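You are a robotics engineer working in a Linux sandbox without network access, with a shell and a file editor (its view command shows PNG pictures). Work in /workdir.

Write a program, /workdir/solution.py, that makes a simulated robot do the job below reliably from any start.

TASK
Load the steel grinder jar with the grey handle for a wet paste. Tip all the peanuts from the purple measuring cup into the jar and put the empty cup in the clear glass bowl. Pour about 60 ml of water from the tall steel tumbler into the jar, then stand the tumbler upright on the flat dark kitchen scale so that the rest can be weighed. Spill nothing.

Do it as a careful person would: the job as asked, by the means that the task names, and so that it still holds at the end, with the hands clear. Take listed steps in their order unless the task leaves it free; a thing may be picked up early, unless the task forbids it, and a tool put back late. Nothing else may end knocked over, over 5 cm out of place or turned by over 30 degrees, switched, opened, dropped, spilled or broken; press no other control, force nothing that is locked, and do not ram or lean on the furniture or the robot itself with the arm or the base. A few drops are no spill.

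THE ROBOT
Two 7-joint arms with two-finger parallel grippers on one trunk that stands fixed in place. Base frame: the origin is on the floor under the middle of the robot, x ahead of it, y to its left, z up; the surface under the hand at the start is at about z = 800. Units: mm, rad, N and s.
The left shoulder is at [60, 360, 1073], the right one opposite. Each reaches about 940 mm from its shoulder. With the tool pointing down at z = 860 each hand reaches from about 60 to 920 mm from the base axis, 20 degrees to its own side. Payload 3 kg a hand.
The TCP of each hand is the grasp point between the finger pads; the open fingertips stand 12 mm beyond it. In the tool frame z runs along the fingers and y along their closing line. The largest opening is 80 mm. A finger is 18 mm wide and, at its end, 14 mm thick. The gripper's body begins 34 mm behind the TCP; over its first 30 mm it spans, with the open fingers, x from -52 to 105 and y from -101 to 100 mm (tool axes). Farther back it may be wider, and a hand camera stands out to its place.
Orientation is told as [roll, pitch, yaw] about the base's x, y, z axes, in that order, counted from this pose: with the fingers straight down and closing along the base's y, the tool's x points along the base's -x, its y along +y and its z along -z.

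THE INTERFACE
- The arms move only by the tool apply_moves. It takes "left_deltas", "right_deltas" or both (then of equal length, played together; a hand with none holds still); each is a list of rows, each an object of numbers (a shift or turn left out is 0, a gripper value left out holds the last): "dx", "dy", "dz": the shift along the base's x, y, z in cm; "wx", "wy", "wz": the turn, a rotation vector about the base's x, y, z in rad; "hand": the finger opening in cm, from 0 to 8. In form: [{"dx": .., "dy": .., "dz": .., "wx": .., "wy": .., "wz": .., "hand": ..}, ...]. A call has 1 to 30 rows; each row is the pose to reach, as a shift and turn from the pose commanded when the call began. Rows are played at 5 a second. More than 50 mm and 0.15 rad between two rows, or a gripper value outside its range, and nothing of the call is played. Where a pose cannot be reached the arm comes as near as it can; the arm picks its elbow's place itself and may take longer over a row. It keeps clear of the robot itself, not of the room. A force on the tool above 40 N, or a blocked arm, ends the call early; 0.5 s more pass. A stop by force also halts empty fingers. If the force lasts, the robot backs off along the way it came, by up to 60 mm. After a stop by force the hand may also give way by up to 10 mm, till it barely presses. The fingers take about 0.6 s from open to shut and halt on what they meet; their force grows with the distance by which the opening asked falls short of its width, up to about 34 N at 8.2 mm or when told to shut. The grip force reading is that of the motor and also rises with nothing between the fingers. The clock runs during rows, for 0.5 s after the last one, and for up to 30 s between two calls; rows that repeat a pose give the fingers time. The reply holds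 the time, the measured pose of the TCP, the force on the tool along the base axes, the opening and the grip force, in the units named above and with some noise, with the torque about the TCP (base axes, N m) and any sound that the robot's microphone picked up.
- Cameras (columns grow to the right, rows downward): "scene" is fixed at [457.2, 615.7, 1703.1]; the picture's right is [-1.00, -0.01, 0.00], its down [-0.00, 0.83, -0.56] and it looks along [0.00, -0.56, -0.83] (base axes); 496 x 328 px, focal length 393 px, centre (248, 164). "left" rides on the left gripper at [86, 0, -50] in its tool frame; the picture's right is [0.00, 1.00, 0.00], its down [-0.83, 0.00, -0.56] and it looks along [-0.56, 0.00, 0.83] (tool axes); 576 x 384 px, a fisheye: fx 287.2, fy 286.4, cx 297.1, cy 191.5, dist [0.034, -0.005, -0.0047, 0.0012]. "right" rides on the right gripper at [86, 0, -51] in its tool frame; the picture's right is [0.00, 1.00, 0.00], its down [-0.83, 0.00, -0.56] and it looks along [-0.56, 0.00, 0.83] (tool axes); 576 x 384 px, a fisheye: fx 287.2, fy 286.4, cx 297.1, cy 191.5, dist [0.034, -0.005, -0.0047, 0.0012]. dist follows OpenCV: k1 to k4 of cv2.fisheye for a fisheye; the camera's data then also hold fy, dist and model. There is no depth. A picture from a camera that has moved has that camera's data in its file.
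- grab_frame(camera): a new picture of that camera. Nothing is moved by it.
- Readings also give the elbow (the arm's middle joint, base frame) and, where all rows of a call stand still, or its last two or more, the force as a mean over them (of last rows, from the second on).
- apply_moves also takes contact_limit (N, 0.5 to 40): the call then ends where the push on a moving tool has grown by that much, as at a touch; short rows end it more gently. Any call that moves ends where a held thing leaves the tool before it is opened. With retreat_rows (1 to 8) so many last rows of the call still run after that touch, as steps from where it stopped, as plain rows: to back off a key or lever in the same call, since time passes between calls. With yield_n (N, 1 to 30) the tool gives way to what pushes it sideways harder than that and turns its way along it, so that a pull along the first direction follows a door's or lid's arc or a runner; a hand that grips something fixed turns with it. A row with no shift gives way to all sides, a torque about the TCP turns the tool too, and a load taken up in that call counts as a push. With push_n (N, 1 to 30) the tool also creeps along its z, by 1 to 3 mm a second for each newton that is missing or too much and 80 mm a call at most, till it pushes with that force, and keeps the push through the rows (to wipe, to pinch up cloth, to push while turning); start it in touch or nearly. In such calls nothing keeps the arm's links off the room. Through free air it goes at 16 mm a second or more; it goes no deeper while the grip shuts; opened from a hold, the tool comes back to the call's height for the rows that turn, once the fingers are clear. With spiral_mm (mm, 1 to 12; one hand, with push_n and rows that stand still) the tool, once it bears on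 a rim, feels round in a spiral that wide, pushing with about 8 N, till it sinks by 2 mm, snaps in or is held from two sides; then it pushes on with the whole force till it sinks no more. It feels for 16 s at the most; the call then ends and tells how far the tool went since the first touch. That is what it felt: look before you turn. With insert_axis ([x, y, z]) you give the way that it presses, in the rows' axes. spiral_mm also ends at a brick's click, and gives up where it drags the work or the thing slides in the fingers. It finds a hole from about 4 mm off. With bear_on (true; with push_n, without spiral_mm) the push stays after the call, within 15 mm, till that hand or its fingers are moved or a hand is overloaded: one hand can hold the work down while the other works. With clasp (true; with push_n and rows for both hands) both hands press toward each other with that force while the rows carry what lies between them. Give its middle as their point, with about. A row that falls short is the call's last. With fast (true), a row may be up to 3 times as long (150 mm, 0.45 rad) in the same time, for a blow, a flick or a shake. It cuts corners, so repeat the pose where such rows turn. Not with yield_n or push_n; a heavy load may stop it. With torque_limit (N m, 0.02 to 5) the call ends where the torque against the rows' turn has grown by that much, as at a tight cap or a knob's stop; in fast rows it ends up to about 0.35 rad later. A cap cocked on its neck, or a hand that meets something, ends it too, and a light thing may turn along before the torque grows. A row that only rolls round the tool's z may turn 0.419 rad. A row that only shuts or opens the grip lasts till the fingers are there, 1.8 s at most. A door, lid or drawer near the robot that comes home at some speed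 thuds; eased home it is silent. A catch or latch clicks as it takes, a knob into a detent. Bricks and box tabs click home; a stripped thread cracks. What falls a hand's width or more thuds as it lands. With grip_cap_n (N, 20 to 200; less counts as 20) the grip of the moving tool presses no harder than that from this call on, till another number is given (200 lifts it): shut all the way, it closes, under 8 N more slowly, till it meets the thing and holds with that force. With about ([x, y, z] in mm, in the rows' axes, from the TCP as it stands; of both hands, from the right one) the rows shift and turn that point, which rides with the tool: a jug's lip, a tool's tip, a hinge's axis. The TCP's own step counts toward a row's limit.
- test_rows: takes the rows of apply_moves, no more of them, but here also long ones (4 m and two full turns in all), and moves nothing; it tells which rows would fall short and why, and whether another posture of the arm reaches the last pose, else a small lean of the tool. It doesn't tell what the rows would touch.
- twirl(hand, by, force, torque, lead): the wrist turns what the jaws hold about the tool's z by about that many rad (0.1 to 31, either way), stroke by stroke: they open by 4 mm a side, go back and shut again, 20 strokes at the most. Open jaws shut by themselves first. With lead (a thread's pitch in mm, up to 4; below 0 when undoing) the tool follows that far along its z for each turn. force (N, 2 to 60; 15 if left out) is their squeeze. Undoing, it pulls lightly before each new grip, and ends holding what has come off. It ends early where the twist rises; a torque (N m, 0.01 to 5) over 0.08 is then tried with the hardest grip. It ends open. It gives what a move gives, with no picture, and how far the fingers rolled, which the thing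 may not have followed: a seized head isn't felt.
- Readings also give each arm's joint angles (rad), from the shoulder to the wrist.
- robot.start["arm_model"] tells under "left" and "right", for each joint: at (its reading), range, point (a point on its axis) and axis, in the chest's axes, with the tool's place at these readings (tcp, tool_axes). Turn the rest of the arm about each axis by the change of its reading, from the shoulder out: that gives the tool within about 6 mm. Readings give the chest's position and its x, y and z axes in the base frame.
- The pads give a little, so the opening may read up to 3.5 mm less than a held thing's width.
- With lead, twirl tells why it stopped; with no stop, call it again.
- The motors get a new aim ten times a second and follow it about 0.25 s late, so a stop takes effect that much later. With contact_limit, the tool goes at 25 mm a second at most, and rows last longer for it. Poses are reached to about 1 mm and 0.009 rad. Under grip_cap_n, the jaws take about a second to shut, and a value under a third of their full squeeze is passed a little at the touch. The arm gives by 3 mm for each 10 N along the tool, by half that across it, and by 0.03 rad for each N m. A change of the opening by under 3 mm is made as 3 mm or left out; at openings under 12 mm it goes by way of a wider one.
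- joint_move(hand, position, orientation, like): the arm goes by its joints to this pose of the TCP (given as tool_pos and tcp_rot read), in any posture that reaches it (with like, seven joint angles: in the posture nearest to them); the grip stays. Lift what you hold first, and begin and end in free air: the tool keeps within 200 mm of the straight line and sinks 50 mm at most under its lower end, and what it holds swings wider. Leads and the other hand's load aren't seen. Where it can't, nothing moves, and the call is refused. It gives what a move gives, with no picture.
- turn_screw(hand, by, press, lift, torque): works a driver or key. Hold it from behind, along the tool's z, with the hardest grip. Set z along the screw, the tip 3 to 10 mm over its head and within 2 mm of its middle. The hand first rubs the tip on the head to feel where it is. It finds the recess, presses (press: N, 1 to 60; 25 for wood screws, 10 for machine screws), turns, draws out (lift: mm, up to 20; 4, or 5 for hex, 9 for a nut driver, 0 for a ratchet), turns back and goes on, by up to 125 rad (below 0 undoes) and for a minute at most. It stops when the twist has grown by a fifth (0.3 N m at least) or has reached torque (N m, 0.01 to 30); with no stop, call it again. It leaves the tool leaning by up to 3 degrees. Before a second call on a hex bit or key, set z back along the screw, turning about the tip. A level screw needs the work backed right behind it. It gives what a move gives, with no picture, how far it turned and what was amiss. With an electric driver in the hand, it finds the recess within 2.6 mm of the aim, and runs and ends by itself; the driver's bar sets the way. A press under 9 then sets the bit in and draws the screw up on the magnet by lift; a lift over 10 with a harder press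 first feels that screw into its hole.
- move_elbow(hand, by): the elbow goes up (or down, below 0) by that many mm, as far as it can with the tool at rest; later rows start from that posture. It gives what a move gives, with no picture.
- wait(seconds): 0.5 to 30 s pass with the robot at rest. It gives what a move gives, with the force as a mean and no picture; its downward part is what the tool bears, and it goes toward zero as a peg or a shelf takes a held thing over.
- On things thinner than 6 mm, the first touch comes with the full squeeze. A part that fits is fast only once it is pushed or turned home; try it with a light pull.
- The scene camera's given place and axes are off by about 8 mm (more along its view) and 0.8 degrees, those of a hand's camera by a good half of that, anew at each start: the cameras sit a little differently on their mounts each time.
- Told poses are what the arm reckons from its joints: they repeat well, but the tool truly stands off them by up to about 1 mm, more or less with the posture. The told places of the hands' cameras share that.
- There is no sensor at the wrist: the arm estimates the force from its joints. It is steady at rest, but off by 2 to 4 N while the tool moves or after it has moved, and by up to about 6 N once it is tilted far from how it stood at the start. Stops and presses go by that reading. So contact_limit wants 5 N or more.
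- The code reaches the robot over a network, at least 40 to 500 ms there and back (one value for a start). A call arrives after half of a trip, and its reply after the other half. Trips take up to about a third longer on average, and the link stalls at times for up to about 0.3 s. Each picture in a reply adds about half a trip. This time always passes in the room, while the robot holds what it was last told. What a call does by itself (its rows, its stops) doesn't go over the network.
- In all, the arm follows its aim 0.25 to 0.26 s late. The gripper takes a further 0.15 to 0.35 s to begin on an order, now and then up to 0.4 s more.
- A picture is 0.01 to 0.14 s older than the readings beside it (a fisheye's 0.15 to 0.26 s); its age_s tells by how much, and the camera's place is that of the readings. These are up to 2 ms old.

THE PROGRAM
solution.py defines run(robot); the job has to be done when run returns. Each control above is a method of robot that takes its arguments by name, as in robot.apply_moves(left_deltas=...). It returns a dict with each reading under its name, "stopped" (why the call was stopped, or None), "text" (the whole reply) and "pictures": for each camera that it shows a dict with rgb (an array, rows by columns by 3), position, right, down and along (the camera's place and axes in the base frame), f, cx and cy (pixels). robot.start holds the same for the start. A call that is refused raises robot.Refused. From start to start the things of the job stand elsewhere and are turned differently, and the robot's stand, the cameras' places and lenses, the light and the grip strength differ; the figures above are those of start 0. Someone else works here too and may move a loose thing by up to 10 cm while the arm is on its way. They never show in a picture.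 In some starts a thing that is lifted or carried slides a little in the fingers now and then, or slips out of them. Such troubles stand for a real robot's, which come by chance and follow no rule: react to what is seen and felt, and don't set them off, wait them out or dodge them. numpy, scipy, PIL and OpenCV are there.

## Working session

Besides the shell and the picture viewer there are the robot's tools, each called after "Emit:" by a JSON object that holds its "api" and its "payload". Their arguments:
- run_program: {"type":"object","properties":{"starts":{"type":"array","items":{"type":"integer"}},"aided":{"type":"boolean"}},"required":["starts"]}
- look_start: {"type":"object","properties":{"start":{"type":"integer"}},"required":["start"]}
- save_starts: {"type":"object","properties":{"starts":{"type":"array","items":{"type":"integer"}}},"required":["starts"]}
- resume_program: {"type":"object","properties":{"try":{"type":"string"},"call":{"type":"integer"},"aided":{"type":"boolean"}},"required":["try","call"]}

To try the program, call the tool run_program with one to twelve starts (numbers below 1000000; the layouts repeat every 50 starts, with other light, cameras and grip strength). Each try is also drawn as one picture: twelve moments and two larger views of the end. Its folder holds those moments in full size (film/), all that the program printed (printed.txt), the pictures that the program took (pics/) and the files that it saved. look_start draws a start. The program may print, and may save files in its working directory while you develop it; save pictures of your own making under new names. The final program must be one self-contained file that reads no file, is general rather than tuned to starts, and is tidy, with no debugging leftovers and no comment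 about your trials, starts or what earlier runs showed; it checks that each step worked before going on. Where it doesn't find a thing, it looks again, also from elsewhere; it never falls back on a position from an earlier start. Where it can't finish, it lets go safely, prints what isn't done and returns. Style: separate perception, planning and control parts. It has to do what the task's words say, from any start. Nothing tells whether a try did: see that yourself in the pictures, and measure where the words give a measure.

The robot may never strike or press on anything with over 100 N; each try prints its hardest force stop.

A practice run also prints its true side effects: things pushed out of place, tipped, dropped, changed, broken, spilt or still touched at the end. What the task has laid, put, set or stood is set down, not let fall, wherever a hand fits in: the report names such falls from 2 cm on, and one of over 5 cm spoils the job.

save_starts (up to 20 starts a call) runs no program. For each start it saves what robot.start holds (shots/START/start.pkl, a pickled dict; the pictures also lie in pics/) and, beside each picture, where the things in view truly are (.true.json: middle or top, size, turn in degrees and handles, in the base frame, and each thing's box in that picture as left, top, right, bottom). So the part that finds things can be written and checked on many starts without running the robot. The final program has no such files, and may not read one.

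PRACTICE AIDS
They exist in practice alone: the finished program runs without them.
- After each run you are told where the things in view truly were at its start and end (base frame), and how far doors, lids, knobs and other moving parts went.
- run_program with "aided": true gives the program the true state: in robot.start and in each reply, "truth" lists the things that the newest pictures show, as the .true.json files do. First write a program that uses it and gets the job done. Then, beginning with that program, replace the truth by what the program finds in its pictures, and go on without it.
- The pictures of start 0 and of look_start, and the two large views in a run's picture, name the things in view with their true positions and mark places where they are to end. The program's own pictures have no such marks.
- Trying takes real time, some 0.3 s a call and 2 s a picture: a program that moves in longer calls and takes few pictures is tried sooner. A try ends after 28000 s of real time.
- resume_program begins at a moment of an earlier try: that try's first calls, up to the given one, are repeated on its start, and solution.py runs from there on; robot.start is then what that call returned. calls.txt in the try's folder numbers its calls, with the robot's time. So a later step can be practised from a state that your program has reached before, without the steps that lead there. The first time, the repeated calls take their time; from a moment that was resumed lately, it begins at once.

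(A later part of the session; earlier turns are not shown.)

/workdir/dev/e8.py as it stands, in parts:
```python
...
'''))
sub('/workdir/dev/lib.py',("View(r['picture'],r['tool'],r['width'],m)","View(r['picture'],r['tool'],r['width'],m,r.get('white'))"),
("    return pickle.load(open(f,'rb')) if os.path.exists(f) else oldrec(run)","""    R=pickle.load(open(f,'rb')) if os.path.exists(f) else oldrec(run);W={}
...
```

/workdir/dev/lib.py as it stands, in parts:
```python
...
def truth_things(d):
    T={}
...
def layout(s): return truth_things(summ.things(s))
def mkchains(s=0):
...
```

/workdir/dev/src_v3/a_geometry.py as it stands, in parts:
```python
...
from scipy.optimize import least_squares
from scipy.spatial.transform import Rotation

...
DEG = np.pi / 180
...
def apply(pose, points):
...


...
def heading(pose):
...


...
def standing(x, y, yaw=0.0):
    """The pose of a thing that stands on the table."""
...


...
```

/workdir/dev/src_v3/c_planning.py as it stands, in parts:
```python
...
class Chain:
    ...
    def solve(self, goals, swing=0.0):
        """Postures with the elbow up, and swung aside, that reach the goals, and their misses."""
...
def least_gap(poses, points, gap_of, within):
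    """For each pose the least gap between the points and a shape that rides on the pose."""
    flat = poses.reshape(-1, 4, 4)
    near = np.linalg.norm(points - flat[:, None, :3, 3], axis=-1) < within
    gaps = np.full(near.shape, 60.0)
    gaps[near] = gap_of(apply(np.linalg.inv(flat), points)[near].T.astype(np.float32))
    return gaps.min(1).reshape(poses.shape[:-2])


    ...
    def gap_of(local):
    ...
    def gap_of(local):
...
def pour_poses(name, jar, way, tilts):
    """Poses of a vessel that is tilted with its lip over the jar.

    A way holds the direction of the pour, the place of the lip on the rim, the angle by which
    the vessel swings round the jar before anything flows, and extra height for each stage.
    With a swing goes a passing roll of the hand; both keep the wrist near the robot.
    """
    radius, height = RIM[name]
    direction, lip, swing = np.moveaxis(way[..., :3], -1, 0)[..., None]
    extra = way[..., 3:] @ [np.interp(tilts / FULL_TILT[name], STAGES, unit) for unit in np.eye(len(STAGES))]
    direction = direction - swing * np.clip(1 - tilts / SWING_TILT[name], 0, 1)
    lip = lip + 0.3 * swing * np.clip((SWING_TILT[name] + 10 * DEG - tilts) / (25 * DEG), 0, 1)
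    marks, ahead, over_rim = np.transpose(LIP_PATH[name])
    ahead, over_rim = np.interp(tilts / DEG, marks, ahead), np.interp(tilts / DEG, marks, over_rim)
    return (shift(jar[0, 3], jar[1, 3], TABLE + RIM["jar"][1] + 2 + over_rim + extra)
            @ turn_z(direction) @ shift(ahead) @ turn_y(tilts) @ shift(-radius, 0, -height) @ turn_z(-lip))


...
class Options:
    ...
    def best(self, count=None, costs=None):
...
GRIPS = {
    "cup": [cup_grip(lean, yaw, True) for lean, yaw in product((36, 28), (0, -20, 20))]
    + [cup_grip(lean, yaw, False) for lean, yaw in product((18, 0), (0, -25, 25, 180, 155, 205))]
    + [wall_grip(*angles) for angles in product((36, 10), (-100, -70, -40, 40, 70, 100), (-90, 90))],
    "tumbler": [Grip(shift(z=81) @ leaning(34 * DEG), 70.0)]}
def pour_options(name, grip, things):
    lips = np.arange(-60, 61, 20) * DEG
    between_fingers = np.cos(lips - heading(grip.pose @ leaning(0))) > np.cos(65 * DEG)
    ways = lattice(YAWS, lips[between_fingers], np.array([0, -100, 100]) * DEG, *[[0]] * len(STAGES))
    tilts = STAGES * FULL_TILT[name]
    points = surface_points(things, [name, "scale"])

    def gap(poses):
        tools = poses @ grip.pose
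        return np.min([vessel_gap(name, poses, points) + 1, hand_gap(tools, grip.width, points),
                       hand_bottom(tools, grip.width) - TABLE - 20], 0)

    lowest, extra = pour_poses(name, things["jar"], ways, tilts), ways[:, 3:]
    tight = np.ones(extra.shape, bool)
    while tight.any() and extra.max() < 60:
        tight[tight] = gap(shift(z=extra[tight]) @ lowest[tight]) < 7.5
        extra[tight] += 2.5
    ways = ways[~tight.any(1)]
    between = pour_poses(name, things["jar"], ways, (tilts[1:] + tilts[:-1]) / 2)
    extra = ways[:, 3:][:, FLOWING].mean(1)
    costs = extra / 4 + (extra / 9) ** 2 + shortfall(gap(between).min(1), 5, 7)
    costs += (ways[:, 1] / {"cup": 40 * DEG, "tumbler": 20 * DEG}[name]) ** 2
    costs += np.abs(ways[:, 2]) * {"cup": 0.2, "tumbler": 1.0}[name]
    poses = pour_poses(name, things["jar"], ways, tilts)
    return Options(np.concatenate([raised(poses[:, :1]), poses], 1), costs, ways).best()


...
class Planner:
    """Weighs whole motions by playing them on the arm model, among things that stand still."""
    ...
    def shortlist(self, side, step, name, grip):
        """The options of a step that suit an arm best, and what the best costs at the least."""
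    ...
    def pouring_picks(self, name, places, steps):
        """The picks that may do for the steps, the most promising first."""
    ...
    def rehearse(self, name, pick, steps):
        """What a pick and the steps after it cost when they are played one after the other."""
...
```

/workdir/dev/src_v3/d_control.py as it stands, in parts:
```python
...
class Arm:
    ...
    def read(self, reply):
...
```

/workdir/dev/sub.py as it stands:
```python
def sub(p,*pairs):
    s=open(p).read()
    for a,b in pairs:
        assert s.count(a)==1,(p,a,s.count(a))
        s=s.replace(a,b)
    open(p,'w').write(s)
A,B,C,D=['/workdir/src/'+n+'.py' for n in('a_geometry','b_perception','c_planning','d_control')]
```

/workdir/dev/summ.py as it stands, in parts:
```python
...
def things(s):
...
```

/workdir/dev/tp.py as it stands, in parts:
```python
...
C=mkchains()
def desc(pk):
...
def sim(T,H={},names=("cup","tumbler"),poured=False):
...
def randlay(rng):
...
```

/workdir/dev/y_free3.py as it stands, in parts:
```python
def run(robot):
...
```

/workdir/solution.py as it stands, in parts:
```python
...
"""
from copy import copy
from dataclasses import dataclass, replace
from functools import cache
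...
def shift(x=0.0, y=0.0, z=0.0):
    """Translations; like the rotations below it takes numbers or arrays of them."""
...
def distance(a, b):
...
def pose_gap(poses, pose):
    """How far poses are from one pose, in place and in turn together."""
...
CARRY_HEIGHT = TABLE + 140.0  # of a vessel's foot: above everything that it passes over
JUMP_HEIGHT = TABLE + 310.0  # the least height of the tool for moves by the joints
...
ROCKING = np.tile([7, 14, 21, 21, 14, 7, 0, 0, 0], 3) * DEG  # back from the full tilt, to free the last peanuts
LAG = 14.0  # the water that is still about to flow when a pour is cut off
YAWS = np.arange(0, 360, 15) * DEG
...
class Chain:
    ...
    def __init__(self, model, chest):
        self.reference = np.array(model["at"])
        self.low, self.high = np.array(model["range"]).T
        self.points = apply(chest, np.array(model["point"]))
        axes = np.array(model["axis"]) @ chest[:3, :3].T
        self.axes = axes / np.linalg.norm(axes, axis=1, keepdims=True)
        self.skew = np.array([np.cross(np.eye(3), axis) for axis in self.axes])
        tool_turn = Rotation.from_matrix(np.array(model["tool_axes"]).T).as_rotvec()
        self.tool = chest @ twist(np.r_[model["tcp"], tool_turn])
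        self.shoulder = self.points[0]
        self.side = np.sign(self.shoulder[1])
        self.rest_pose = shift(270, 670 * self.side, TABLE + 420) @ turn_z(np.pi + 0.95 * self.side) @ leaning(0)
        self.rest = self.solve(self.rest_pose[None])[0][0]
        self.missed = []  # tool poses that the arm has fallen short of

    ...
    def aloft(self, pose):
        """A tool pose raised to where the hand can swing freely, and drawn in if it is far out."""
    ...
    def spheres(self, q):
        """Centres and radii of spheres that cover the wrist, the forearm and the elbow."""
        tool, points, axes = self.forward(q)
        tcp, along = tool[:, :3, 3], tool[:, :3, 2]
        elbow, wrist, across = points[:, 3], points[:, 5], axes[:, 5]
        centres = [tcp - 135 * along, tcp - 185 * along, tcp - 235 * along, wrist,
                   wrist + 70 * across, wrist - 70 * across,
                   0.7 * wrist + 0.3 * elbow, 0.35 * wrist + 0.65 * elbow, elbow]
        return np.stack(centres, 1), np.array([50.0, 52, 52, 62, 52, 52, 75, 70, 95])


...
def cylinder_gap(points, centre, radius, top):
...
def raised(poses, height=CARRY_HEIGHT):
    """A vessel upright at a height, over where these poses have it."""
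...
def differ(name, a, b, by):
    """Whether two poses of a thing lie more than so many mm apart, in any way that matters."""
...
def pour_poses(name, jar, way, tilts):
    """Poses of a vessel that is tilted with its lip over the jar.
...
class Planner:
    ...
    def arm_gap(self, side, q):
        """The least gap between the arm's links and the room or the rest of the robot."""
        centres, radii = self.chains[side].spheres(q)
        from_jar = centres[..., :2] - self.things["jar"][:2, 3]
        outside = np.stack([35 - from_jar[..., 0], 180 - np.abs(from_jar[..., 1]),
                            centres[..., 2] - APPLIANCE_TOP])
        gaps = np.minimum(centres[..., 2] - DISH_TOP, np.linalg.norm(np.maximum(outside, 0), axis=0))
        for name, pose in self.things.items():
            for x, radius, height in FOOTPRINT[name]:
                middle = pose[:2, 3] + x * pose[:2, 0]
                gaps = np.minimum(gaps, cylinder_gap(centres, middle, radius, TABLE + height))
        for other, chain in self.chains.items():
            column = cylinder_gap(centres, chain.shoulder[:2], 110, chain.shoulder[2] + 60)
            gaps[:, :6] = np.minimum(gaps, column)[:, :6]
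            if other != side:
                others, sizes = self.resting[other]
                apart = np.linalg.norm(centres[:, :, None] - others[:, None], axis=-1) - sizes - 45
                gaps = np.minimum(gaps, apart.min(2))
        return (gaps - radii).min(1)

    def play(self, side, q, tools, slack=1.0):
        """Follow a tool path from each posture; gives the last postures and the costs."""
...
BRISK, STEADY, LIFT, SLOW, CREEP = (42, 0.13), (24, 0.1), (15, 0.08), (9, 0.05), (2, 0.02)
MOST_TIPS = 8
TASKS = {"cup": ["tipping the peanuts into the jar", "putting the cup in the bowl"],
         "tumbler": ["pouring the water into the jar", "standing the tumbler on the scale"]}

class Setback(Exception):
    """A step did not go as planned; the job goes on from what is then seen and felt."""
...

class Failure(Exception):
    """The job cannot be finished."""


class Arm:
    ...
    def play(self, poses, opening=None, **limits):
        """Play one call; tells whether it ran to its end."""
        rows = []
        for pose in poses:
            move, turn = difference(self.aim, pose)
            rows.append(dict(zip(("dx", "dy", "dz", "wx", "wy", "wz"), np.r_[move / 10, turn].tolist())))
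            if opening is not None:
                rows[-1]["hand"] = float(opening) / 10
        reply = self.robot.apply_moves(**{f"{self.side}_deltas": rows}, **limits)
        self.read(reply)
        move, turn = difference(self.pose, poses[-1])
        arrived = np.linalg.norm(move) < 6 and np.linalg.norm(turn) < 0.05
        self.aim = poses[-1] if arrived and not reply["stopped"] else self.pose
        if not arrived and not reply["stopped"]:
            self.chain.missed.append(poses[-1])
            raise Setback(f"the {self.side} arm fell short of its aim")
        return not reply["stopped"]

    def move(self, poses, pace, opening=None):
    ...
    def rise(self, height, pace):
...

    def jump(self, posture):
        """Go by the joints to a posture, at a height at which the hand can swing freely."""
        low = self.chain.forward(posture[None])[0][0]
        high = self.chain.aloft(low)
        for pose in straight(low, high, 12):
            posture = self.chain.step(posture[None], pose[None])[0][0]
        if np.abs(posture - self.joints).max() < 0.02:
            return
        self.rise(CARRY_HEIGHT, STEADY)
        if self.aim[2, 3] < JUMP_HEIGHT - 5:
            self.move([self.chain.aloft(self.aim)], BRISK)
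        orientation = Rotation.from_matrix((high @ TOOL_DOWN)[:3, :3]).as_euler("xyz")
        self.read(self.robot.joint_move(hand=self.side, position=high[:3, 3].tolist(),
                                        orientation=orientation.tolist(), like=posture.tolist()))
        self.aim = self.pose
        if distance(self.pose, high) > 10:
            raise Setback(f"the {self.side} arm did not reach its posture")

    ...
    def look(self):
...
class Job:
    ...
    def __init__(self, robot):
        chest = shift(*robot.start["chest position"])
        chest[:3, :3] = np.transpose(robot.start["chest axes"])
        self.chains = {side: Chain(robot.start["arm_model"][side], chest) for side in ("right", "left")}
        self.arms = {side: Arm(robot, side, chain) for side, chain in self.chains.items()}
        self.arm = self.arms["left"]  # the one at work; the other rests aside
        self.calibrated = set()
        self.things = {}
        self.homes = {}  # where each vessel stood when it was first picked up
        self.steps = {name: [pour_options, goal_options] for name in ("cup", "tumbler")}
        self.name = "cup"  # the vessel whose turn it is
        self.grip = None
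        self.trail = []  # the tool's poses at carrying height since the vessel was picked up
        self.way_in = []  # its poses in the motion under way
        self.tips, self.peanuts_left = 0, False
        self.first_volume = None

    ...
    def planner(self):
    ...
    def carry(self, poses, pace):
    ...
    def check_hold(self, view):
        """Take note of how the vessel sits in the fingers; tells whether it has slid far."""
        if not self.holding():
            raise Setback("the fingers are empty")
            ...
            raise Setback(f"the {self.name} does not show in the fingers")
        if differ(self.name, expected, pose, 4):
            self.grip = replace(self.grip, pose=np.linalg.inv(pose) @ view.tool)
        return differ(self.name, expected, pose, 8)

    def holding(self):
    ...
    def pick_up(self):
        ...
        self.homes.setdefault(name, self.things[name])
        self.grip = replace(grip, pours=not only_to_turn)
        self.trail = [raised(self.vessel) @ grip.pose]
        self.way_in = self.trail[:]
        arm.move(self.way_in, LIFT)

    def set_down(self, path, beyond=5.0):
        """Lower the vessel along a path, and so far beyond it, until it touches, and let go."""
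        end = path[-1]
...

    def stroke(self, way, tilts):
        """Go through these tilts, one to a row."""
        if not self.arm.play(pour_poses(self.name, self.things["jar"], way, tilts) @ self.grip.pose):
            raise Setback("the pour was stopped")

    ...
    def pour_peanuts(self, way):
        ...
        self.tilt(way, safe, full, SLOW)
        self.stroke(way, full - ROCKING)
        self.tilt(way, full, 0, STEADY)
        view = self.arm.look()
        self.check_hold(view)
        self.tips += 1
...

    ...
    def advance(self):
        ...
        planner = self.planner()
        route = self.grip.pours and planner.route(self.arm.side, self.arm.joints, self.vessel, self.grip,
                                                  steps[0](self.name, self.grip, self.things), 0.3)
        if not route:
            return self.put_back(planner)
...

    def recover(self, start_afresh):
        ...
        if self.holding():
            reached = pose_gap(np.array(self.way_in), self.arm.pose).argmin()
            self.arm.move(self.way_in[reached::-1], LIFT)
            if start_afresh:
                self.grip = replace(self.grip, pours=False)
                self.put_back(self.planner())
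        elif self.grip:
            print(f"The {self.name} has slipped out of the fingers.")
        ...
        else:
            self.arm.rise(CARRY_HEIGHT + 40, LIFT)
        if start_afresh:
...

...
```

View /workdir/runs/049_start26/probe.png

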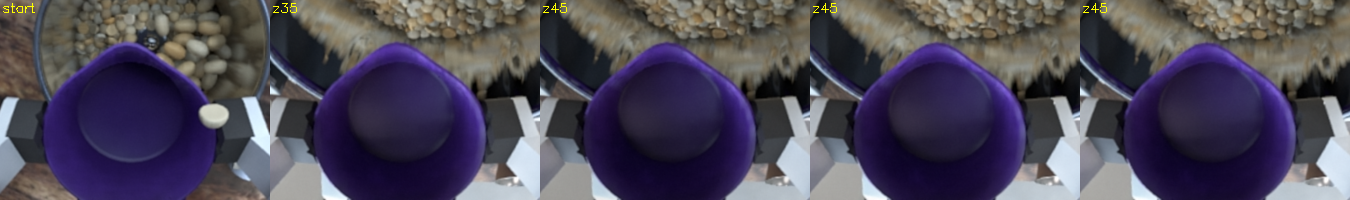

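```bash
cd /workdir/dev; cp solution_clean_v3.py ../solution.py; python3 - <<'E'
from sub import *
sub(A,('from copy import copy\n','from contextlib import suppress\nfrom copy import copy\n'))
sub(C,('''LAG = 14.0''','''SHAKING = np.r_[np.tile([40, 0], 4), 0]  # up and down at the full tilt, for those that stick even so
LAG = 14.0'''),
('''        self.missed = []''','''        self.roomy_spot = np.array([500.0, 150 * self.side])
        self.missed = []'''),
('''        """Centres and radii of spheres that cover the wrist, the forearm and the elbow."""
''','''        """Centres and radii of spheres that cover the hand's two ends, the wrist, the forearm and the elbow."""
'''),
('''        centres = [tcp - 135 * along, tcp - 185 * along, tcp - 235 * along, wrist,
                   wrist + 70 * across, wrist - 70 * across,
''','''        centres = [tcp - 80 * (along + tool[:, :3, 1]), tcp - 80 * (along - tool[:, :3, 1]),
                   tcp - 135 * along, tcp - 185 * along, tcp - 235 * along, wrist,
                   wrist + 70 * across, wrist - 70 * across,
'''),
('np.array([50.0, 52, 52, 62, 52, 52, 75, 70, 95])','np.array([35.0, 35, 50, 52, 52, 62, 52, 52, 75, 70, 95])'),
('''        for other, chain in self.chains.items():
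            column = cylinder_gap(centres, chain.shoulder[:2], 110, chain.shoulder[2] + 60)
            gaps[:, :6] = np.minimum(gaps, column)[:, :6]
''','''        gaps[:, :2] = np.inf  # among the things, the hand is weighed by its true shape
        for other, chain in self.chains.items():
            column = cylinder_gap(centres, chain.shoulder[:2], 110 if other == side else 135, chain.shoulder[2] + 60)
            gaps[:, :8] = np.minimum(gaps, column)[:, :8]
'''))
sub(D,('''MOST_TIPS = 8
''','''MOST_TIPS = 8
LOOSE = 7.0  # a vessel that has slid so far between the pads is taken anew before it is tilted
'''),
('''class Failure(Exception):''','''class OutOfReach(Setback):
    """The arm has come as near to a pose as it can."""


class Failure(Exception):'''),
('raise Setback(f"the {self.side} arm fell short of its aim")','raise OutOfReach(f"the {self.side} arm fell short of its aim")'),
('''    def jump(self, posture):
''','''    def go_aloft(self):
        """Rise to where the hand can swing freely; if the robot is in its own way, go aside first."""
        self.rise(CARRY_HEIGHT, STEADY)
        for share in (0, 0.3, 0.5, 1):
            aside = shift(*(share * (self.chain.roomy_spot - self.aim[:2, 3]))) @ self.aim
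            if self.aim[2, 3] < JUMP_HEIGHT - 10:
                with suppress(OutOfReach):
                    self.move([aside, self.chain.aloft(aside)], BRISK)
        if self.aim[2, 3] < JUMP_HEIGHT - 70:
            raise OutOfReach(f"the {self.side} hand cannot rise")

    def jump(self, posture):
'''),
('''        self.rise(CARRY_HEIGHT, STEADY)
        if self.aim[2, 3] < JUMP_HEIGHT - 5:
            self.move([self.chain.aloft(self.aim)], BRISK)
        orientation''','''        self.go_aloft()
        orientation'''),
('''        self.grip = None
        self.trail = []''','''        self.grip = self.first_grip = None  # as it is now, and as it was made
        self.trail = []'''),
('''        if differ(self.name, expected, pose, 4):
            self.grip = replace(self.grip, pose=np.linalg.inv(pose) @ view.tool)
        return differ(self.name, expected, pose, 8)
''','''        was_firm = self.firm()
        if differ(self.name, expected, pose, 4):
            self.grip = replace(self.grip, pose=np.linalg.inv(pose) @ view.tool)
        return differ(self.name, expected, pose, 8) or was_firm and not self.firm()

    def firm(self):
        return distance(self.grip.pose, self.first_grip.pose) < LOOSE
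'''),
('''        self.grip = replace(grip, pours=not only_to_turn)
''','''        self.grip = self.first_grip = replace(grip, pours=not only_to_turn)
'''),
('''        arm.move(self.way_in, LIFT)

''','''        arm.move(self.way_in, LIFT)
        self.check_hold(arm.look())

'''),
('''        self.stroke(way, full - ROCKING)
''','''        self.stroke(way, full - ROCKING)
        if self.tips:
            self.stroke(way, np.full(len(SHAKING), full), SHAKING)
'''),
('''    def stroke(self, way, tilts):
        """Go through these tilts, one to a row."""
        if not self.arm.play(pour_poses(self.name, self.things["jar"], way, tilts) @ self.grip.pose):
''','''    def stroke(self, way, tilts, lifts=0.0):
        """Go through these tilts, one to a row."""
        if not self.arm.play(shift(z=lifts) @ pour_poses(self.name, self.things["jar"], way, tilts) @ self.grip.pose):
'''),
('''        route = self.grip.pours and planner.route(self.arm.side, self.arm.joints, self.vessel, self.grip,
                                                  steps[0](self.name, self.grip, self.things), 0.3)
''','''        fit = self.grip.pours and (self.firm() or steps[0] is goal_options)
        route = fit and planner.route(self.arm.side, self.arm.joints, self.vessel, self.grip,
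                                      steps[0](self.name, self.grip, self.things), 0.3)
'''),
('''            reached = pose_gap(np.array(self.way_in), self.arm.pose).argmin()
            self.arm.move(self.way_in[reached::-1], LIFT)
''','''            reached = pose_gap(np.array(self.way_in), self.arm.pose).argmin()
            try:
                self.arm.move(self.way_in[reached::-1], LIFT)
            except OutOfReach:
                self.carry([raised(self.vessel)], LIFT)
'''),
('self.arm.rise(CARRY_HEIGHT + 40, LIFT)','self.arm.rise(CARRY_HEIGHT, LIFT)'))
E
cat tp.py; cat summ.py | head -20; ls ../shots | tr '\n' ' '; grep -n "spheres(" ../src/*.py
```

```text
from lib import *
C=mkchains()
def desc(pk):
    g=pk.grip.pose;return '%s lean%.0f yaw%.0f c%.1f'%(pk.side[0],np.arccos(-g[2,2])/DEG,heading(g@leaning(0))/DEG,pk.cost)
def sim(T,H={},names=("cup","tumbler"),poured=False):
    H=dict(H)
    T=dict(T);out=[]
    for name in names:
        steps=[pour_options,goal_options][int(poured):];H.setdefault(name,T[name])
        for att in range(4):
            P=Planner(C,T,H);pk,turn=P.best_pick(name,steps)
            if pk is None: out.append('NOPICK');break
            out.append('| '+desc(pk));q=pk.posture;st=raised(pk.vessel)
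            while steps and not turn:
                r=P.route(pk.side,q,st,pk.grip,P.options(steps[0],name,pk.grip),0.3)
                if not r: break
                out.append(('pour%s'%np.r_[r.way[:3]/DEG,r.way[9:].mean()].round().astype(int).tolist() if steps[0] is pour_options else 'goal')+'%.1f'%r.cost);q=r.posture;st=r.path[0];steps=steps[1:]
            if not steps: break
            r=P.route(pk.side,q,st,pk.grip,set_down_options(pk.grip,*P.regrasp_places(name,steps),surface_points(T,[name])),0.3)
            if not r: out.append('NOTABLE');break
            T[name]=r.way;out.append('table%.1f'%r.cost)
        else: out.append('LOOP')
        if name=='cup': T['cup']=T['bowl']
    return ' '.join(out)
def randlay(rng):
    L=[layout(s) for s in range(20)]
    while True:
        base=L[rng.integers(20)]['scale'];T={'scale':base}
        for n in ('jar','bowl','tumbler','cup'):
            l=L[rng.integers(20)];p=l[n][:2,3]-l['scale'][:2,3]+base[:2,3]+rng.uniform(-20,20,2)
            T[n]=standing(*p,rng.uniform(0,6.28))
        if rng.random()<.5:
            n=rng.choice(['jar','bowl','tumbler','cup']);a=rng.uniform(0,6.28);T[n]=shift(*(rng.uniform(40,100)*np.array([np.cos(a),np.sin(a)])))@T[n]
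        if min(T[n][0,3]-r for n,r in(('cup',30),('tumbler',36),('bowl',60)))<base[0,3]-140: continue
        ok=all(np.linalg.norm(apply(T[a],SURFACE[a])[:,None,:2]-apply(T[b],SURFACE[b])[None,:,:2],axis=-1).min()>25 and distance(T[a],T[b])>90 for a,b in combinations(T,2))
        if ok: return T
if __name__=='__main__':
  for s in range(int(sys.argv[1]),int(sys.argv[2])):
    T=layout(s) if s<20 else randlay(np.random.default_rng(s));t0=time.time()
    print(s,sim(T),'%.0fs'%(time.time()-t0),flush=True)
import json,glob,sys,pickle,os
import numpy as np
def things(s):
    d={}
    for f in glob.glob(f'/workdir/shots/{s}/pics/*.true.json'):
        for t in json.load(open(f))['things']:
            d[t['name']]=t
    return d
if __name__=='__main__':
  for s in sorted(int(x) for x in os.listdir('shots')):
    d=things(s)
    st=pickle.load(open(f'shots/{s}/start.pkl','rb'))
    print('---',s,st['left_tool_pos'],st['right_tool_pos'],st['chest position'],st['pictures']['scene']['position'],st['pictures']['scene']['f'], [n for n in d if n not in ('measuring cup','grinder jar','glass mixing bowl','water tumbler','kitchen scale pan','jar spindle','lid latch','coconut slice','tablespoon','grinder jar lid')])
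    for n in ['measuring cup','grinder jar','glass mixing bowl','water tumbler','kitchen scale pan','grinder jar lid','tablespoon']:
        t=d.get(n)
        if t: print('   ',n,t.get('centre',t.get('top')),t['size'],t['yaw'],t.get('foot_top_z'))
0 1 10 100 101 102 103 104 105 106 107 108 109 11 110 111 112 113 114 115 116 117 118 119 12 13 14 15 150 151 152 153 154 155 156 157 158 159 16 160 161 162 163 164 165 166 167 168 169 17 18 19 2 3 4 5 6 7 8 9 ../src/c_planning.py:97:    def spheres(self, q):
../src/c_planning.py:375:        self.resting = {side: chain.spheres(chain.rest[None]) for side, chain in chains.items()}
../src/c_planning.py:381:        centres, radii = self.chains[side].spheres(q)
```

```bash
cd /workdir/dev; cat > lay2.py <<'E'
RAW={20:(377,-187,149,759,132,162,366,-486,482,46,428,300),21:(329,57,-148,532,114,-94,293,-136,612,274,378,350),
22:(481,-66,146,722,33,19,294,-256,290,-19,378,300),23:(466,-222,-85,753,112,125,388,-461,502,120,428,350),
24:(513,-384,-100,663,37,-164,302,-353,488,-132,378,250),25:(348,19,-97,683,189,171,392,-322,515,-7,428,350),
26:(331,157,121,787,53,-172,375,-253,453,-2,428,350),27:(406,-102,-72,782,41,162,346,-298,556,-18,428,250),
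28:(431,-6,43,684,8,0,341,-457,669,209,378,300),29:(457,20,161,716,190,97,382,-342,610,26,428,350)}
def raw(s):
    r=RAW[s]
    return {'measuring cup':dict(centre=r[0:2],yaw=r[2]),'grinder jar':dict(centre=r[3:5],yaw=r[5]),'glass mixing bowl':dict(centre=r[6:8]),'water tumbler':dict(centre=r[8:10]),'kitchen scale pan':dict(top=r[10:12],yaw=-90)}
E
sed -i 's/T=layout(s) if s<20 else randlay/T=layout(s) if s<20 else truth_things(lay2.raw(s)) if s in lay2.RAW else randlay/; 1a import lay2' tp.py
(timeout 560 python3 tp.py 0 45 > /tmp/tpa.txt 2>&1 &) ; timeout 560 python3 tp.py 100 145 > /tmp/tpb.txt 2>&1; sleep 5; sed -n 21,30p /tmp/tpa.txt; wc -l /tmp/tp?.txt; grep -hE "NOPICK|NOTABLE|LOOP|Error" /tmp/tpa.txt /tmp/tpb.txt; grep -c table /tmp/tpa.txt /tmp/tpb.txt
```

```text
   8 /tmp/tpa.txt
   8 /tmp/tpb.txt
  16 total
102 NOPICK | r lean34 yaw-0 c0.0 pour[285, -60, 0, 5]10.1 goal0.3 59s
/tmp/tpa.txt:2
/tmp/tpb.txt:2
```

```bash
cd /workdir/dev; cat /tmp/tpa.txt /tmp/tpb.txt; ps aux --sort=-%cpu | head -5 | cut -c1-150; uptime; cat > t68.py <<'E'
from tp import *
import cProfile,pstats
T=layout(0)
cProfile.run('print(sim(T))','/tmp/prof');pstats.Stats('/tmp/prof').sort_stats('tottime').print_stats(6)
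E
time python3 t68.py | cut -c1-150
```

```text
0 | l lean36 yaw-0 c0.3 pour[105, 0, 0, 0]1.0 goal1.0 | l lean34 yaw-0 c0.0 pour[60, 0, 0, 0]0.2 goal0.2 64s
1 | r lean28 yaw20 c0.5 pour[255, 20, -100, 5]3.4 goal1.3 | l lean34 yaw-0 c0.0 pour[60, 0, 0, 0]0.3 goal0.2 71s
2 | r lean28 yaw-0 c0.1 pour[255, 0, -100, 5]2.7 goal2.6 | l lean34 yaw-0 c0.0 pour[60, 0, 0, 1]0.3 goal0.2 69s
3 | l lean36 yaw-0 c0.3 pour[105, 0, 100, 6]3.7 table1.6 | r lean28 yaw-0 c0.1 goal0.9 | l lean34 yaw-0 c0.0 pour[255, 0, 0, 0]0.5 goal0.2 76s
4 | l lean36 yaw-0 c0.3 pour[105, 0, 0, 0]1.1 table1.7 | r lean28 yaw-0 c0.1 goal1.0 | l lean34 yaw-0 c0.0 pour[60, 0, 0, 0]0.2 goal0.2 66s
5 | l lean36 yaw-0 c0.3 pour[105, 0, 100, 1]2.1 goal0.9 | l lean34 yaw-0 c0.0 pour[75, 20, 0, 0]1.6 goal0.2 52s
6 | r lean36 yaw-0 c0.4 pour[255, 0, -100, 1]1.7 goal1.2 | l lean34 yaw-0 c0.0 pour[60, 40, 0, 0]4.6 goal0.2 55s
7 | r lean36 yaw-0 c0.3 pour[240, 0, 100, 0]1.4 goal2.0 | r lean34 yaw-0 c0.0 pour[330, 0, 0, 0]0.8 goal0.1 51s
100 | r lean36 yaw20 c0.8 pour[255, 20, -100, 0]2.2 goal1.3 | l lean34 yaw-0 c0.0 pour[60, 0, 0, 0]0.3 goal0.2 74s
101 | l lean36 yaw-0 c0.5 pour[105, 0, 100, 0]1.4 goal4.1 | l lean34 yaw-0 c0.0 pour[75, 20, 0, 0]1.3 goal0.2 64s
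102 NOPICK | r lean34 yaw-0 c0.0 pour[285, -60, 0, 5]10.1 goal0.3 59s
103 | l lean36 yaw-0 c0.3 pour[120, 0, 100, 0]1.6 goal1.8 | l lean34 yaw-0 c0.0 pour[60, 0, 0, 0]0.3 goal0.2 54s
104 | l lean0 yaw180 c0.0 table4.7 | l lean36 yaw-0 c0.9 pour[135, 0, 100, 4]1.6 goal1.6 | l lean34 yaw-0 c0.0 pour[60, 0, 0, 0]0.3 goal0.2 130s
105 | l lean36 yaw-0 c0.3 pour[120, 0, 100, 5]2.4 goal0.9 | l lean34 yaw-0 c0.1 pour[75, 20, 0, 0]1.4 goal0.2 58s
106 | l lean36 yaw-0 c0.3 pour[120, 0, -100, 4]1.5 table5.8 | r lean36 yaw-0 c0.3 goal4.4 | l lean34 yaw-0 c0.1 pour[45, 0, 0, 0]0.3 goal0.2 60s
107 | l lean36 yaw-0 c0.5 pour[120, 0, -100, 0]1.3 goal0.9 | l lean34 yaw-0 c0.0 pour[255, 0, 0, 1]0.8 goal0.2 36s
USER       PID %CPU %MEM    VSZ   RSS TTY      STAT START   TIME COMMAND
root      1381  0.6  0.0      0     0 ?        I    04:39   4:20 [kdamond.0]
root         1  0.4  0.3  66580 14296 ?        S<Ll 03:52   3:05 /process_api --firecracker-init --addr 0.0.0.0:2024 --max-ws-buffer-size 32768 --bloc
root        43  0.0  0.0      0     0 ?        SN   03:52   0:09 [khugepaged]
 15:02:38 up 11:09,  0 users,  load average: 1.72, 1.70, 0.95
| l lean36 yaw-0 c0.3 pour[105, 0, 0, 0]1.0 goal1.0 | l lean34 yaw-0 c0.0 pour[60, 0, 0, 0]0.2 goal0.2
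Thu Dec 24 15:03:28 2026    /tmp/prof

         1787254 function calls (1783117 primitive calls) in 50.191 seconds

   Ordered by: internal time
   List reduced from 235 to 6 due to restriction <6>

   ncalls  tottime  percall  cumtime  percall filename:lineno(function)
    57648   16.029    0.000   16.029    0.000 {method 'reduce' of 'numpy.ufunc' objects}
      350    7.230    0.021   41.299    0.118 /workdir/src/c_planning.py:125(least_gap)
      756    5.830    0.008    5.836    0.008 /workdir/src/a_geometry.py:69(apply)
    16812    1.877    0.000    1.877    0.000 {built-in method numpy._core._multiarray_umath.c_einsum}


real	0m50.945s
user	0m46.903s
sys	0m4.005s
```

```bash
cd /workdir/dev; python3 - <<'E'
from sub import *
sub(A,('from scipy.spatial.transform','from scipy.spatial.distance import cdist\nfrom scipy.spatial.transform'))
sub(C,('''    near = np.linalg.norm(points - flat[:, None, :3, 3], axis=-1) < within
    gaps = np.full(near.shape, 60.0)
    gaps[near] = gap_of(apply(np.linalg.inv(flat), points)[near].T.astype(np.float32))
    return gaps.min(1).reshape(poses.shape[:-2])
''','''    near = cdist(flat[:, :3, 3], points) < within
    columns = np.c_[points, np.ones(len(points))].T.astype(np.float32)
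    rows = np.linalg.inv(flat).astype(np.float32).swapaxes(0, 1)[:3]
    gaps = np.full(near.shape, 60.0, np.float32)
    gaps[near] = gap_of(np.array([(row @ columns)[near] for row in rows]))
    return gaps.min(1).reshape(poses.shape[:-2])
'''))
E
time python3 t68.py | cut -c1-150; python3 - <<'E'
from tp import *
T=randlay(np.random.default_rng(102))
for n,p in T.items(): print(n,p[:2,3],heading(p)/DEG)
E
```

```text
| l lean36 yaw-0 c0.3 pour[105, 0, 0, 0]1.0 goal1.0 | l lean34 yaw-0 c0.0 pour[60, 0, 0, 0]0.2 goal0.2
Thu Dec 24 15:04:00 2026    /tmp/prof

         1796020 function calls (1791883 primitive calls) in 20.282 seconds

   Ordered by: internal time
   List reduced from 247 to 6 due to restriction <6>

   ncalls  tottime  percall  cumtime  percall filename:lineno(function)
    57298    2.742    0.000    2.742    0.000 {method 'reduce' of 'numpy.ufunc' objects}
    16812    2.623    0.000    2.623    0.000 {built-in method numpy._core._multiarray_umath.c_einsum}
      350    1.887    0.005    8.640    0.025 /workdir/src/c_planning.py:125(least_gap)
      182    1.768    0.010    3.870    0.021 /workdir/src/c_planning.py:143(gap_of)
     4368    1.455    0.000    6.803    0.002 /workdir/src/c_planning.py:61(step)
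     5604    1.415    0.000    4.323    0.001 /workdir/src/c_planning.py:48(forward)


scale [460. 300.] -0.0
jar [846.29 -31.43] -98.90092621809487
bowl [ 418.76 -349.14] -139.57031651493938
tumbler [525.72 130.92] 45.55936143818746
cup [424.75  -4.86] 177.75370220613058
real	0m21.216s
user	0m19.958s
sys	0m1.223s
```

```bash
cd /workdir/dev; python3 - <<'E'
from tp import *
for s in range(30):
    T=layout(s) if s<20 else truth_things(lay2.raw(s))
    j=T['jar'][:2,3];print(s,T['scale'][:2,3].round(),(j-T['scale'][:2,3]).round(),round(min(np.hypot(j[0]-60,j[1]-y) for y in(360,-360))),end=' | ')
E
nohup python3 tp.py 8 30 > /tmp/tpa.txt 2>&1 &
timeout 560 python3 tp.py 108 135 > /tmp/tpb.txt 2>&1; cat /tmp/tpa.txt | sed 's/lean/L/g;s/yaw-0//g'; wc -l /tmp/tpb.txt; grep -hE "NOPICK|NOTABLE|LOOP|Error" /tmp/tpb.txt
```

```text
0 [410. 300.] [ 289. -119.] 664 | 1 [410. 350.] [ 321. -239.] 716 | 2 [410. 250.] [ 274. -202.] 698 | 3 [460. 300.] [ 311. -161.] 744 | 4 [410. 300.] [ 283. -158.] 670 | 5 [460. 350.] [ 380. -149.] 796 | 6 [460. 300.] [ 342. -296.] 823 | 7 [410. 250.] [ 269. -298.] 693 | 8 [460. 250.] [ 238. -196.] 708 | 9 [460. 300.] [ 349. -198.] 792 | 10 [360. 300.] [ 266. -142.] 601 | 11 [360. 300.] [ 400. -335.] 772 | 12 [510. 300.] [ 332. -139.] 807 | 13 [360. 300.] [ 336. -221.] 695 | 14 [410. 300.] [ 297. -242.] 714 | 15 [410. 300.] [ 316. -205.] 716 | 16 [410. 300.] [ 297. -210.] 701 | 17 [360. 300.] [ 250. -288.] 651 | 18 [410. 300.] [ 348. -164.] 733 | 19 [410. 350.] [ 344. -139.] 710 | 20 [410. 300.] [ 327. -161.] 712 | 21 [360. 350.] [ 170. -259.] 542 | 22 [360. 300.] [ 384. -260.] 755 | 23 [410. 350.] [ 330. -219.] 717 | 24 [360. 250.] [ 281. -219.] 668 | 25 [410. 350.] [ 250. -157.] 623 | 26 [410. 350.] [ 354. -300.] 770 | 27 [410. 250.] [ 350. -202.]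 766 | 28 [360. 300.] [ 347. -292.] 737 | 29 [410. 350.] [ 303. -137.] 670 | 8 | l L0 yaw180 c0.0 table4.9 | r L28  c0.4 pour[240, 0, -100, 10]2.8 goal1.1 | l L34  c0.0 pour[60, 0, 0, 0]0.3 goal0.2 61s
9 | l L36  c0.3 pour[120, 0, 100, 0]1.3 goal1.8 | l L34  c0.0 pour[60, 20, 0, 0]1.9 goal0.2 19s
10 | r L0 yaw155 c0.5 table2.6 | l L36  c0.3 pour[120, 0, 0, 0]0.8 goal1.0 | l L34  c0.0 pour[60, 0, 0, 0]0.3 goal0.2 51s
11 | r L18  c0.1 table5.5 | r L36  c0.3 pour[240, 0, -100, 4]2.2 goal2.2 | r L34  c0.0 pour[300, -20, 0, 0]1.2 goal0.2 58s
12 | l L36  c0.5 pour[105, 0, 100, 3]3.6 table1.5 | r L28  c0.1 goal0.9 | l L34  c0.0 pour[75, 20, 0, 0]2.3 goal0.4 29s
13 | l L28 yaw-20 c0.5 pour[120, -20, 100, 10]3.4 goal0.8 | l L34  c0.0 pour[60, 0, 0, 1]0.3 goal0.2 9s
14 | l L28 yaw20 c0.7 pour[120, 20, 100, 9]2.8 goal0.8 | l L34  c0.0 pour[60, 0, 0, 0]0.3 goal0.2 20s
15 | l L36  c0.4 pour[105, 0, 100, 4]1.7 table1.9 | r L28  c0.1 goal1.1 | l L34  c0.0 pour[60, 0, 0, 0]0.2 goal0.2 31s
16 | l L36  c0.4 pour[120, 0, 100, 0]1.1 goal1.8 | l L34  c0.0 pour[60, 0, 0, 0]0.3 goal0.2 16s
17 | l L36  c0.3 pour[105, 0, 100, 0]1.5 goal2.5 | r L34  c0.0 pour[300, 0, 0, 0]0.2 goal0.2 8s
18 | l L28 yaw20 c0.6 pour[120, 20, -100, 10]4.6 goal0.9 | l L34  c0.0 pour[75, 0, 0, 0]0.3 goal0.2 27s
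19 | l L36  c0.3 pour[120, 0, -100, 4]1.6 goal0.9 | l L34  c0.0 pour[75, 0, 0, 0]0.3 goal0.2 17s
20 | l L36  c0.4 pour[120, 0, 100, 0]1.2 table2.5 | r L28  c0.1 goal1.3 | l L34  c0.0 pour[75, 0, 0, 0]0.3 goal0.2 19s
21 | l L36 yaw20 c1.9 pour[120, 20, 0, 4]2.1 goal0.9 | l L34  c0.9 pour[45, 0, 0, 0]0.3 goal0.2 13s
22 | l L28  c0.3 pour[105, 0, 100, 7]2.9 goal1.2 | l L34  c0.0 pour[60, 0, 0, 0]0.7 goal0.3 15s
23 | l L36 yaw-20 c0.8 pour[120, -20, 100, 0]1.6 table2.0 | r L28  c0.2 goal1.2 | l L34  c0.0 pour[75, 0, 0, 0]0.3 goal0.2 45s
24 | r L18 yaw180 c0.1 table7.4 | r L36  c0.3 pour[255, 0, 100, 0]2.2 table7.6 | l L28  c0.7 goal3.0 | r L34  c0.0 pour[300, 0, 0, 0]0.3 goal0.2 73s
25 | l L36  c0.3 pour[120, 0, 0, 0]0.8 goal1.0 | l L34  c0.0 pour[75, 0, 0, 0]0.2 goal0.2 26s
20 /tmp/tpb.txt
```

```bash
cd /workdir/dev; tail -n 4 /tmp/tpa.txt | sed 's/lean/L/g;s/yaw-0//g'; cat > t69.py <<'E'
from tp import *
T0=randlay(np.random.default_rng(102))
for dx in (0,30):
  T=dict(T0);T['jar']=shift(dx)@T['jar'];P=Planner(C,T,{})
  for gi,g in enumerate(GRIPS['cup'][:6]):
    o=P.options(pour_options,'cup',g)
    for side in('right',):
        ch=C[side];tools=o.paths@g.pose
        q,miss=ch.solve(tools.reshape(-1,4,4));el=np.where(miss<1,q[:,3],0).reshape(len(tools),-1)
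        k=np.argsort(-el.min(1))[:3]
        sl,c=P.shortlist(side,pour_options,'cup',g)
        print(dx,gi,side,len(o.costs),len(sl.costs),round(c,1),[(np.round(o.ways[i,:3]/DEG).astype(int).tolist(),round(float(o.costs[i]),1),round(float(el[i].min()),2),int(el[i].argmin())) for i in k])
  print([(desc(p),P.rehearse('cup',p,[pour_options,goal_options])) for p in P.pouring_picks('cup',T['cup'][None],[pour_options,goal_options])])
E
python3 t69.py
```

```text
24 | r L18 yaw180 c0.1 table7.4 | r L36  c0.3 pour[255, 0, 100, 0]2.2 table7.6 | l L28  c0.7 goal3.0 | r L34  c0.0 pour[300, 0, 0, 0]0.3 goal0.2 73s
25 | l L36  c0.3 pour[120, 0, 0, 0]0.8 goal1.0 | l L34  c0.0 pour[75, 0, 0, 0]0.2 goal0.2 26s
26 | r L36  c0.3 pour[255, 0, -100, 0]1.5 goal1.6 | l L34  c0.0 pour[60, 20, 0, 0]1.3 goal0.2 29s
27 | l L36  c0.3 pour[105, 0, 100, 0]1.5 goal0.9 | l L34  c0.0 pour[60, 20, 0, 0]1.3 goal0.2 36s
0 0 right 280 0 inf [([285, -40, 0], 18.2, 0.58, 0), ([105, -40, -100], 16.6, 0.0, 0), ([90, 40, 100], 16.6, 0.0, 0)]
0 1 right 280 0 inf [([285, -60, 0], 19.4, 0.58, 0), ([150, -60, -100], 17.9, 0.0, 0), ([150, -60, 100], 17.9, 0.0, 0)]
0 2 right 280 0 inf [([285, -20, 0], 17.4, 0.58, 0), ([300, 60, -100], 17.9, 0.0, 4), ([315, 60, 100], 17.9, 0.0, 0)]
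0 3 right 254 0 inf [([165, 40, 100], 19.5, 1.0, 13), ([180, -40, -100], 19.5, 0.46, 6), ([15, 0, 0], 0.7, 0.0, 4)]
0 4 right 254 0 inf [([165, 20, 100], 18.7, 1.0, 13), ([180, -60, -100], 20.7, 0.46, 6), ([15, -20, 0], 1.0, 0.0, 4)]
0 5 right 254 0 inf [([165, 60, 100], 20.7, 1.0, 13), ([180, -20, -100], 18.7, 0.46, 6), ([15, 20, 0], 1.0, 0.0, 4)]
[]
30 0 right 280 0 inf [([60, 0, 0], 0.0, 0.0, 0), ([45, 0, 0], 0.0, 0.0, 0), ([75, 0, 0], 0.0, 0.0, 2)]
30 1 right 280 0 inf [([45, -20, 0], 0.2, 0.0, 0), ([60, -20, 0], 0.2, 0.0, 0), ([135, -20, 0], 0.2, 0.0, 0)]
30 2 right 280 0 inf [([45, 20, 0], 0.2, 0.0, 0), ([60, 20, 0], 0.2, 0.0, 0), ([75, 20, 0], 0.2, 0.0, 2)]
30 3 right 254 0 inf [([15, 0, 0], 0.7, 0.0, 3), ([30, 0, 0], 0.7, 0.0, 3), ([45, 0, 0], 0.7, 0.0, 0)]
30 4 right 254 0 inf [([15, -20, 0], 1.0, 0.0, 3), ([30, -20, 0], 1.0, 0.0, 3), ([45, -20, 0], 1.0, 0.0, 0)]
30 5 right 254 0 inf [([15, 20, 0], 1.0, 0.0, 3), ([30, 20, 0], 1.0, 0.0, 3), ([45, 20, 0], 1.0, 0.0, 0)]
[]
```

```bash
cd /workdir/dev; cat > t70.py <<'E'
import sys
src=open('/workdir/dev/lib.py').read()
exec(src)
code=open('/workdir/src/c_planning.py').read()
C=mkchains()
T0={'scale':standing(460,300),'bowl':standing(420,-350),'tumbler':standing(525,130),'cup':standing(425,-5)}
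for sw,roll,late in eval(sys.argv[1]):
    c=code.replace('[0, -100, 100]','[%d, %d]'%(-sw,sw)).replace('0.3 * swing','%f * swing'%(roll/sw)).replace('+ 10 * DEG - tilts','+ %d * DEG - tilts'%late)
    exec(c);out=[]
    for x in (830,860,890):
        for yaw in (-99,0,100,180):
            T=dict(T0,jar=standing(x,-30,yaw*DEG));P=Planner(C,T,{});best=(99,)
            for g in (GRIPS['cup'][0],):
                for side in C:
                    sl,cost=P.shortlist(side,pour_options,'cup',g)
                    if cost<best[0]: best=(round(float(cost),1),side[0],*np.round(sl.ways[0,:3]/DEG).astype(int).tolist())
            out.append(best)
    print(sw,roll,late,*out,flush=True)
E
python3 t70.py "[(100,30,10),(100,45,10),(100,30,20),(100,45,20)]" > /tmp/a.txt & python3 t70.py "[(60,45,20),(60,60,20),(140,45,20),(100,60,25)]" > /tmp/b.txt; wait; cat /tmp/a.txt /tmp/b.txt
```

```text
100 30 10 (9.7, 'l', 105, 20, 100) (1.9, 'r', 255, 0, -100) (1.9, 'r', 255, 0, -100) (3.2, 'r', 240, 0, -100) (99,) (10.0, 'r', 240, -20, -100) (10.0, 'r', 240, -20, -100) (19.3, 'r', 240, -20, -100) (99,) (99,) (99,) (99,)
100 45 10 (2.0, 'r', 225, 0, -100) (1.4, 'r', 240, 0, -100) (1.4, 'r', 240, 0, -100) (2.0, 'r', 225, 0, -100) (99,) (99,) (99,) (99,) (99,) (99,) (99,) (99,)
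100 30 20 (10.0, 'l', 105, 20, 100) (1.7, 'r', 255, 0, -100) (1.7, 'r', 255, 0, -100) (3.9, 'r', 240, 0, -100) (99,) (10.1, 'r', 240, -20, -100) (10.1, 'r', 240, -20, -100) (22.0, 'r', 255, -20, -100) (99,) (99,) (99,) (99,)
100 45 20 (2.4, 'l', 120, 0, 100) (1.8, 'r', 240, 0, -100) (1.8, 'r', 240, 0, -100) (3.0, 'r', 225, 0, -100) (4.0, 'r', 225, 0, -100) (2.3, 'r', 240, 0, -100) (2.3, 'r', 240, 0, -100) (4.3, 'r', 240, 0, -100) (99,) (12.2, 'r', 240, -20, -100) (12.2, 'r', 240, -20, -100) (25.0, 'r', 240, -20, -100)
60 45 20 (2.7, 'l', 105, 0, 60) (1.6, 'r', 240, 0, -60) (1.6, 'r', 240, 0, -60) (3.6, 'r', 240, 0, -60) (11.2, 'l', 105, 20, 60) (10.0, 'r', 255, -20, -60) (10.0, 'r', 255, -20, -60) (11.1, 'r', 270, -20, -60) (99,) (19.6, 'r', 240, -40, -60) (19.6, 'r', 240, -40, -60) (99,)
60 60 20 (2.1, 'l', 120, 0, 60) (1.9, 'r', 240, 0, -60) (1.9, 'r', 240, 0, -60) (4.7, 'r', 255, 0, -60) (3.6, 'r', 225, 0, -60) (2.4, 'r', 240, 0, -60) (2.4, 'r', 240, 0, -60) (24.9, 'r', 240, -20, -60) (99,) (12.2, 'r', 240, -20, -60) (12.2, 'r', 240, -20, -60) (26.0, 'r', 240, -20, -60)
140 45 20 (10.1, 'r', 225, 20, -140) (8.8, 'r', 225, 20, -140) (8.8, 'r', 225, 20, -140) (8.8, 'r', 225, 20, -140) (99,) (99,) (99,) (99,) (99,) (99,) (99,) (99,)
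100 60 25 (3.5, 'l', 120, 0, 100) (3.4, 'r', 240, 0, -100) (3.4, 'r', 240, 0, -100) (5.2, 'r', 225, 0, -100) (4.0, 'r', 225, 0, -100) (3.4, 'r', 225, 0, -100) (3.4, 'r', 225, 0, -100) (5.2, 'r', 225, 0, -100) (99,) (99,) (99,) (99,)
```

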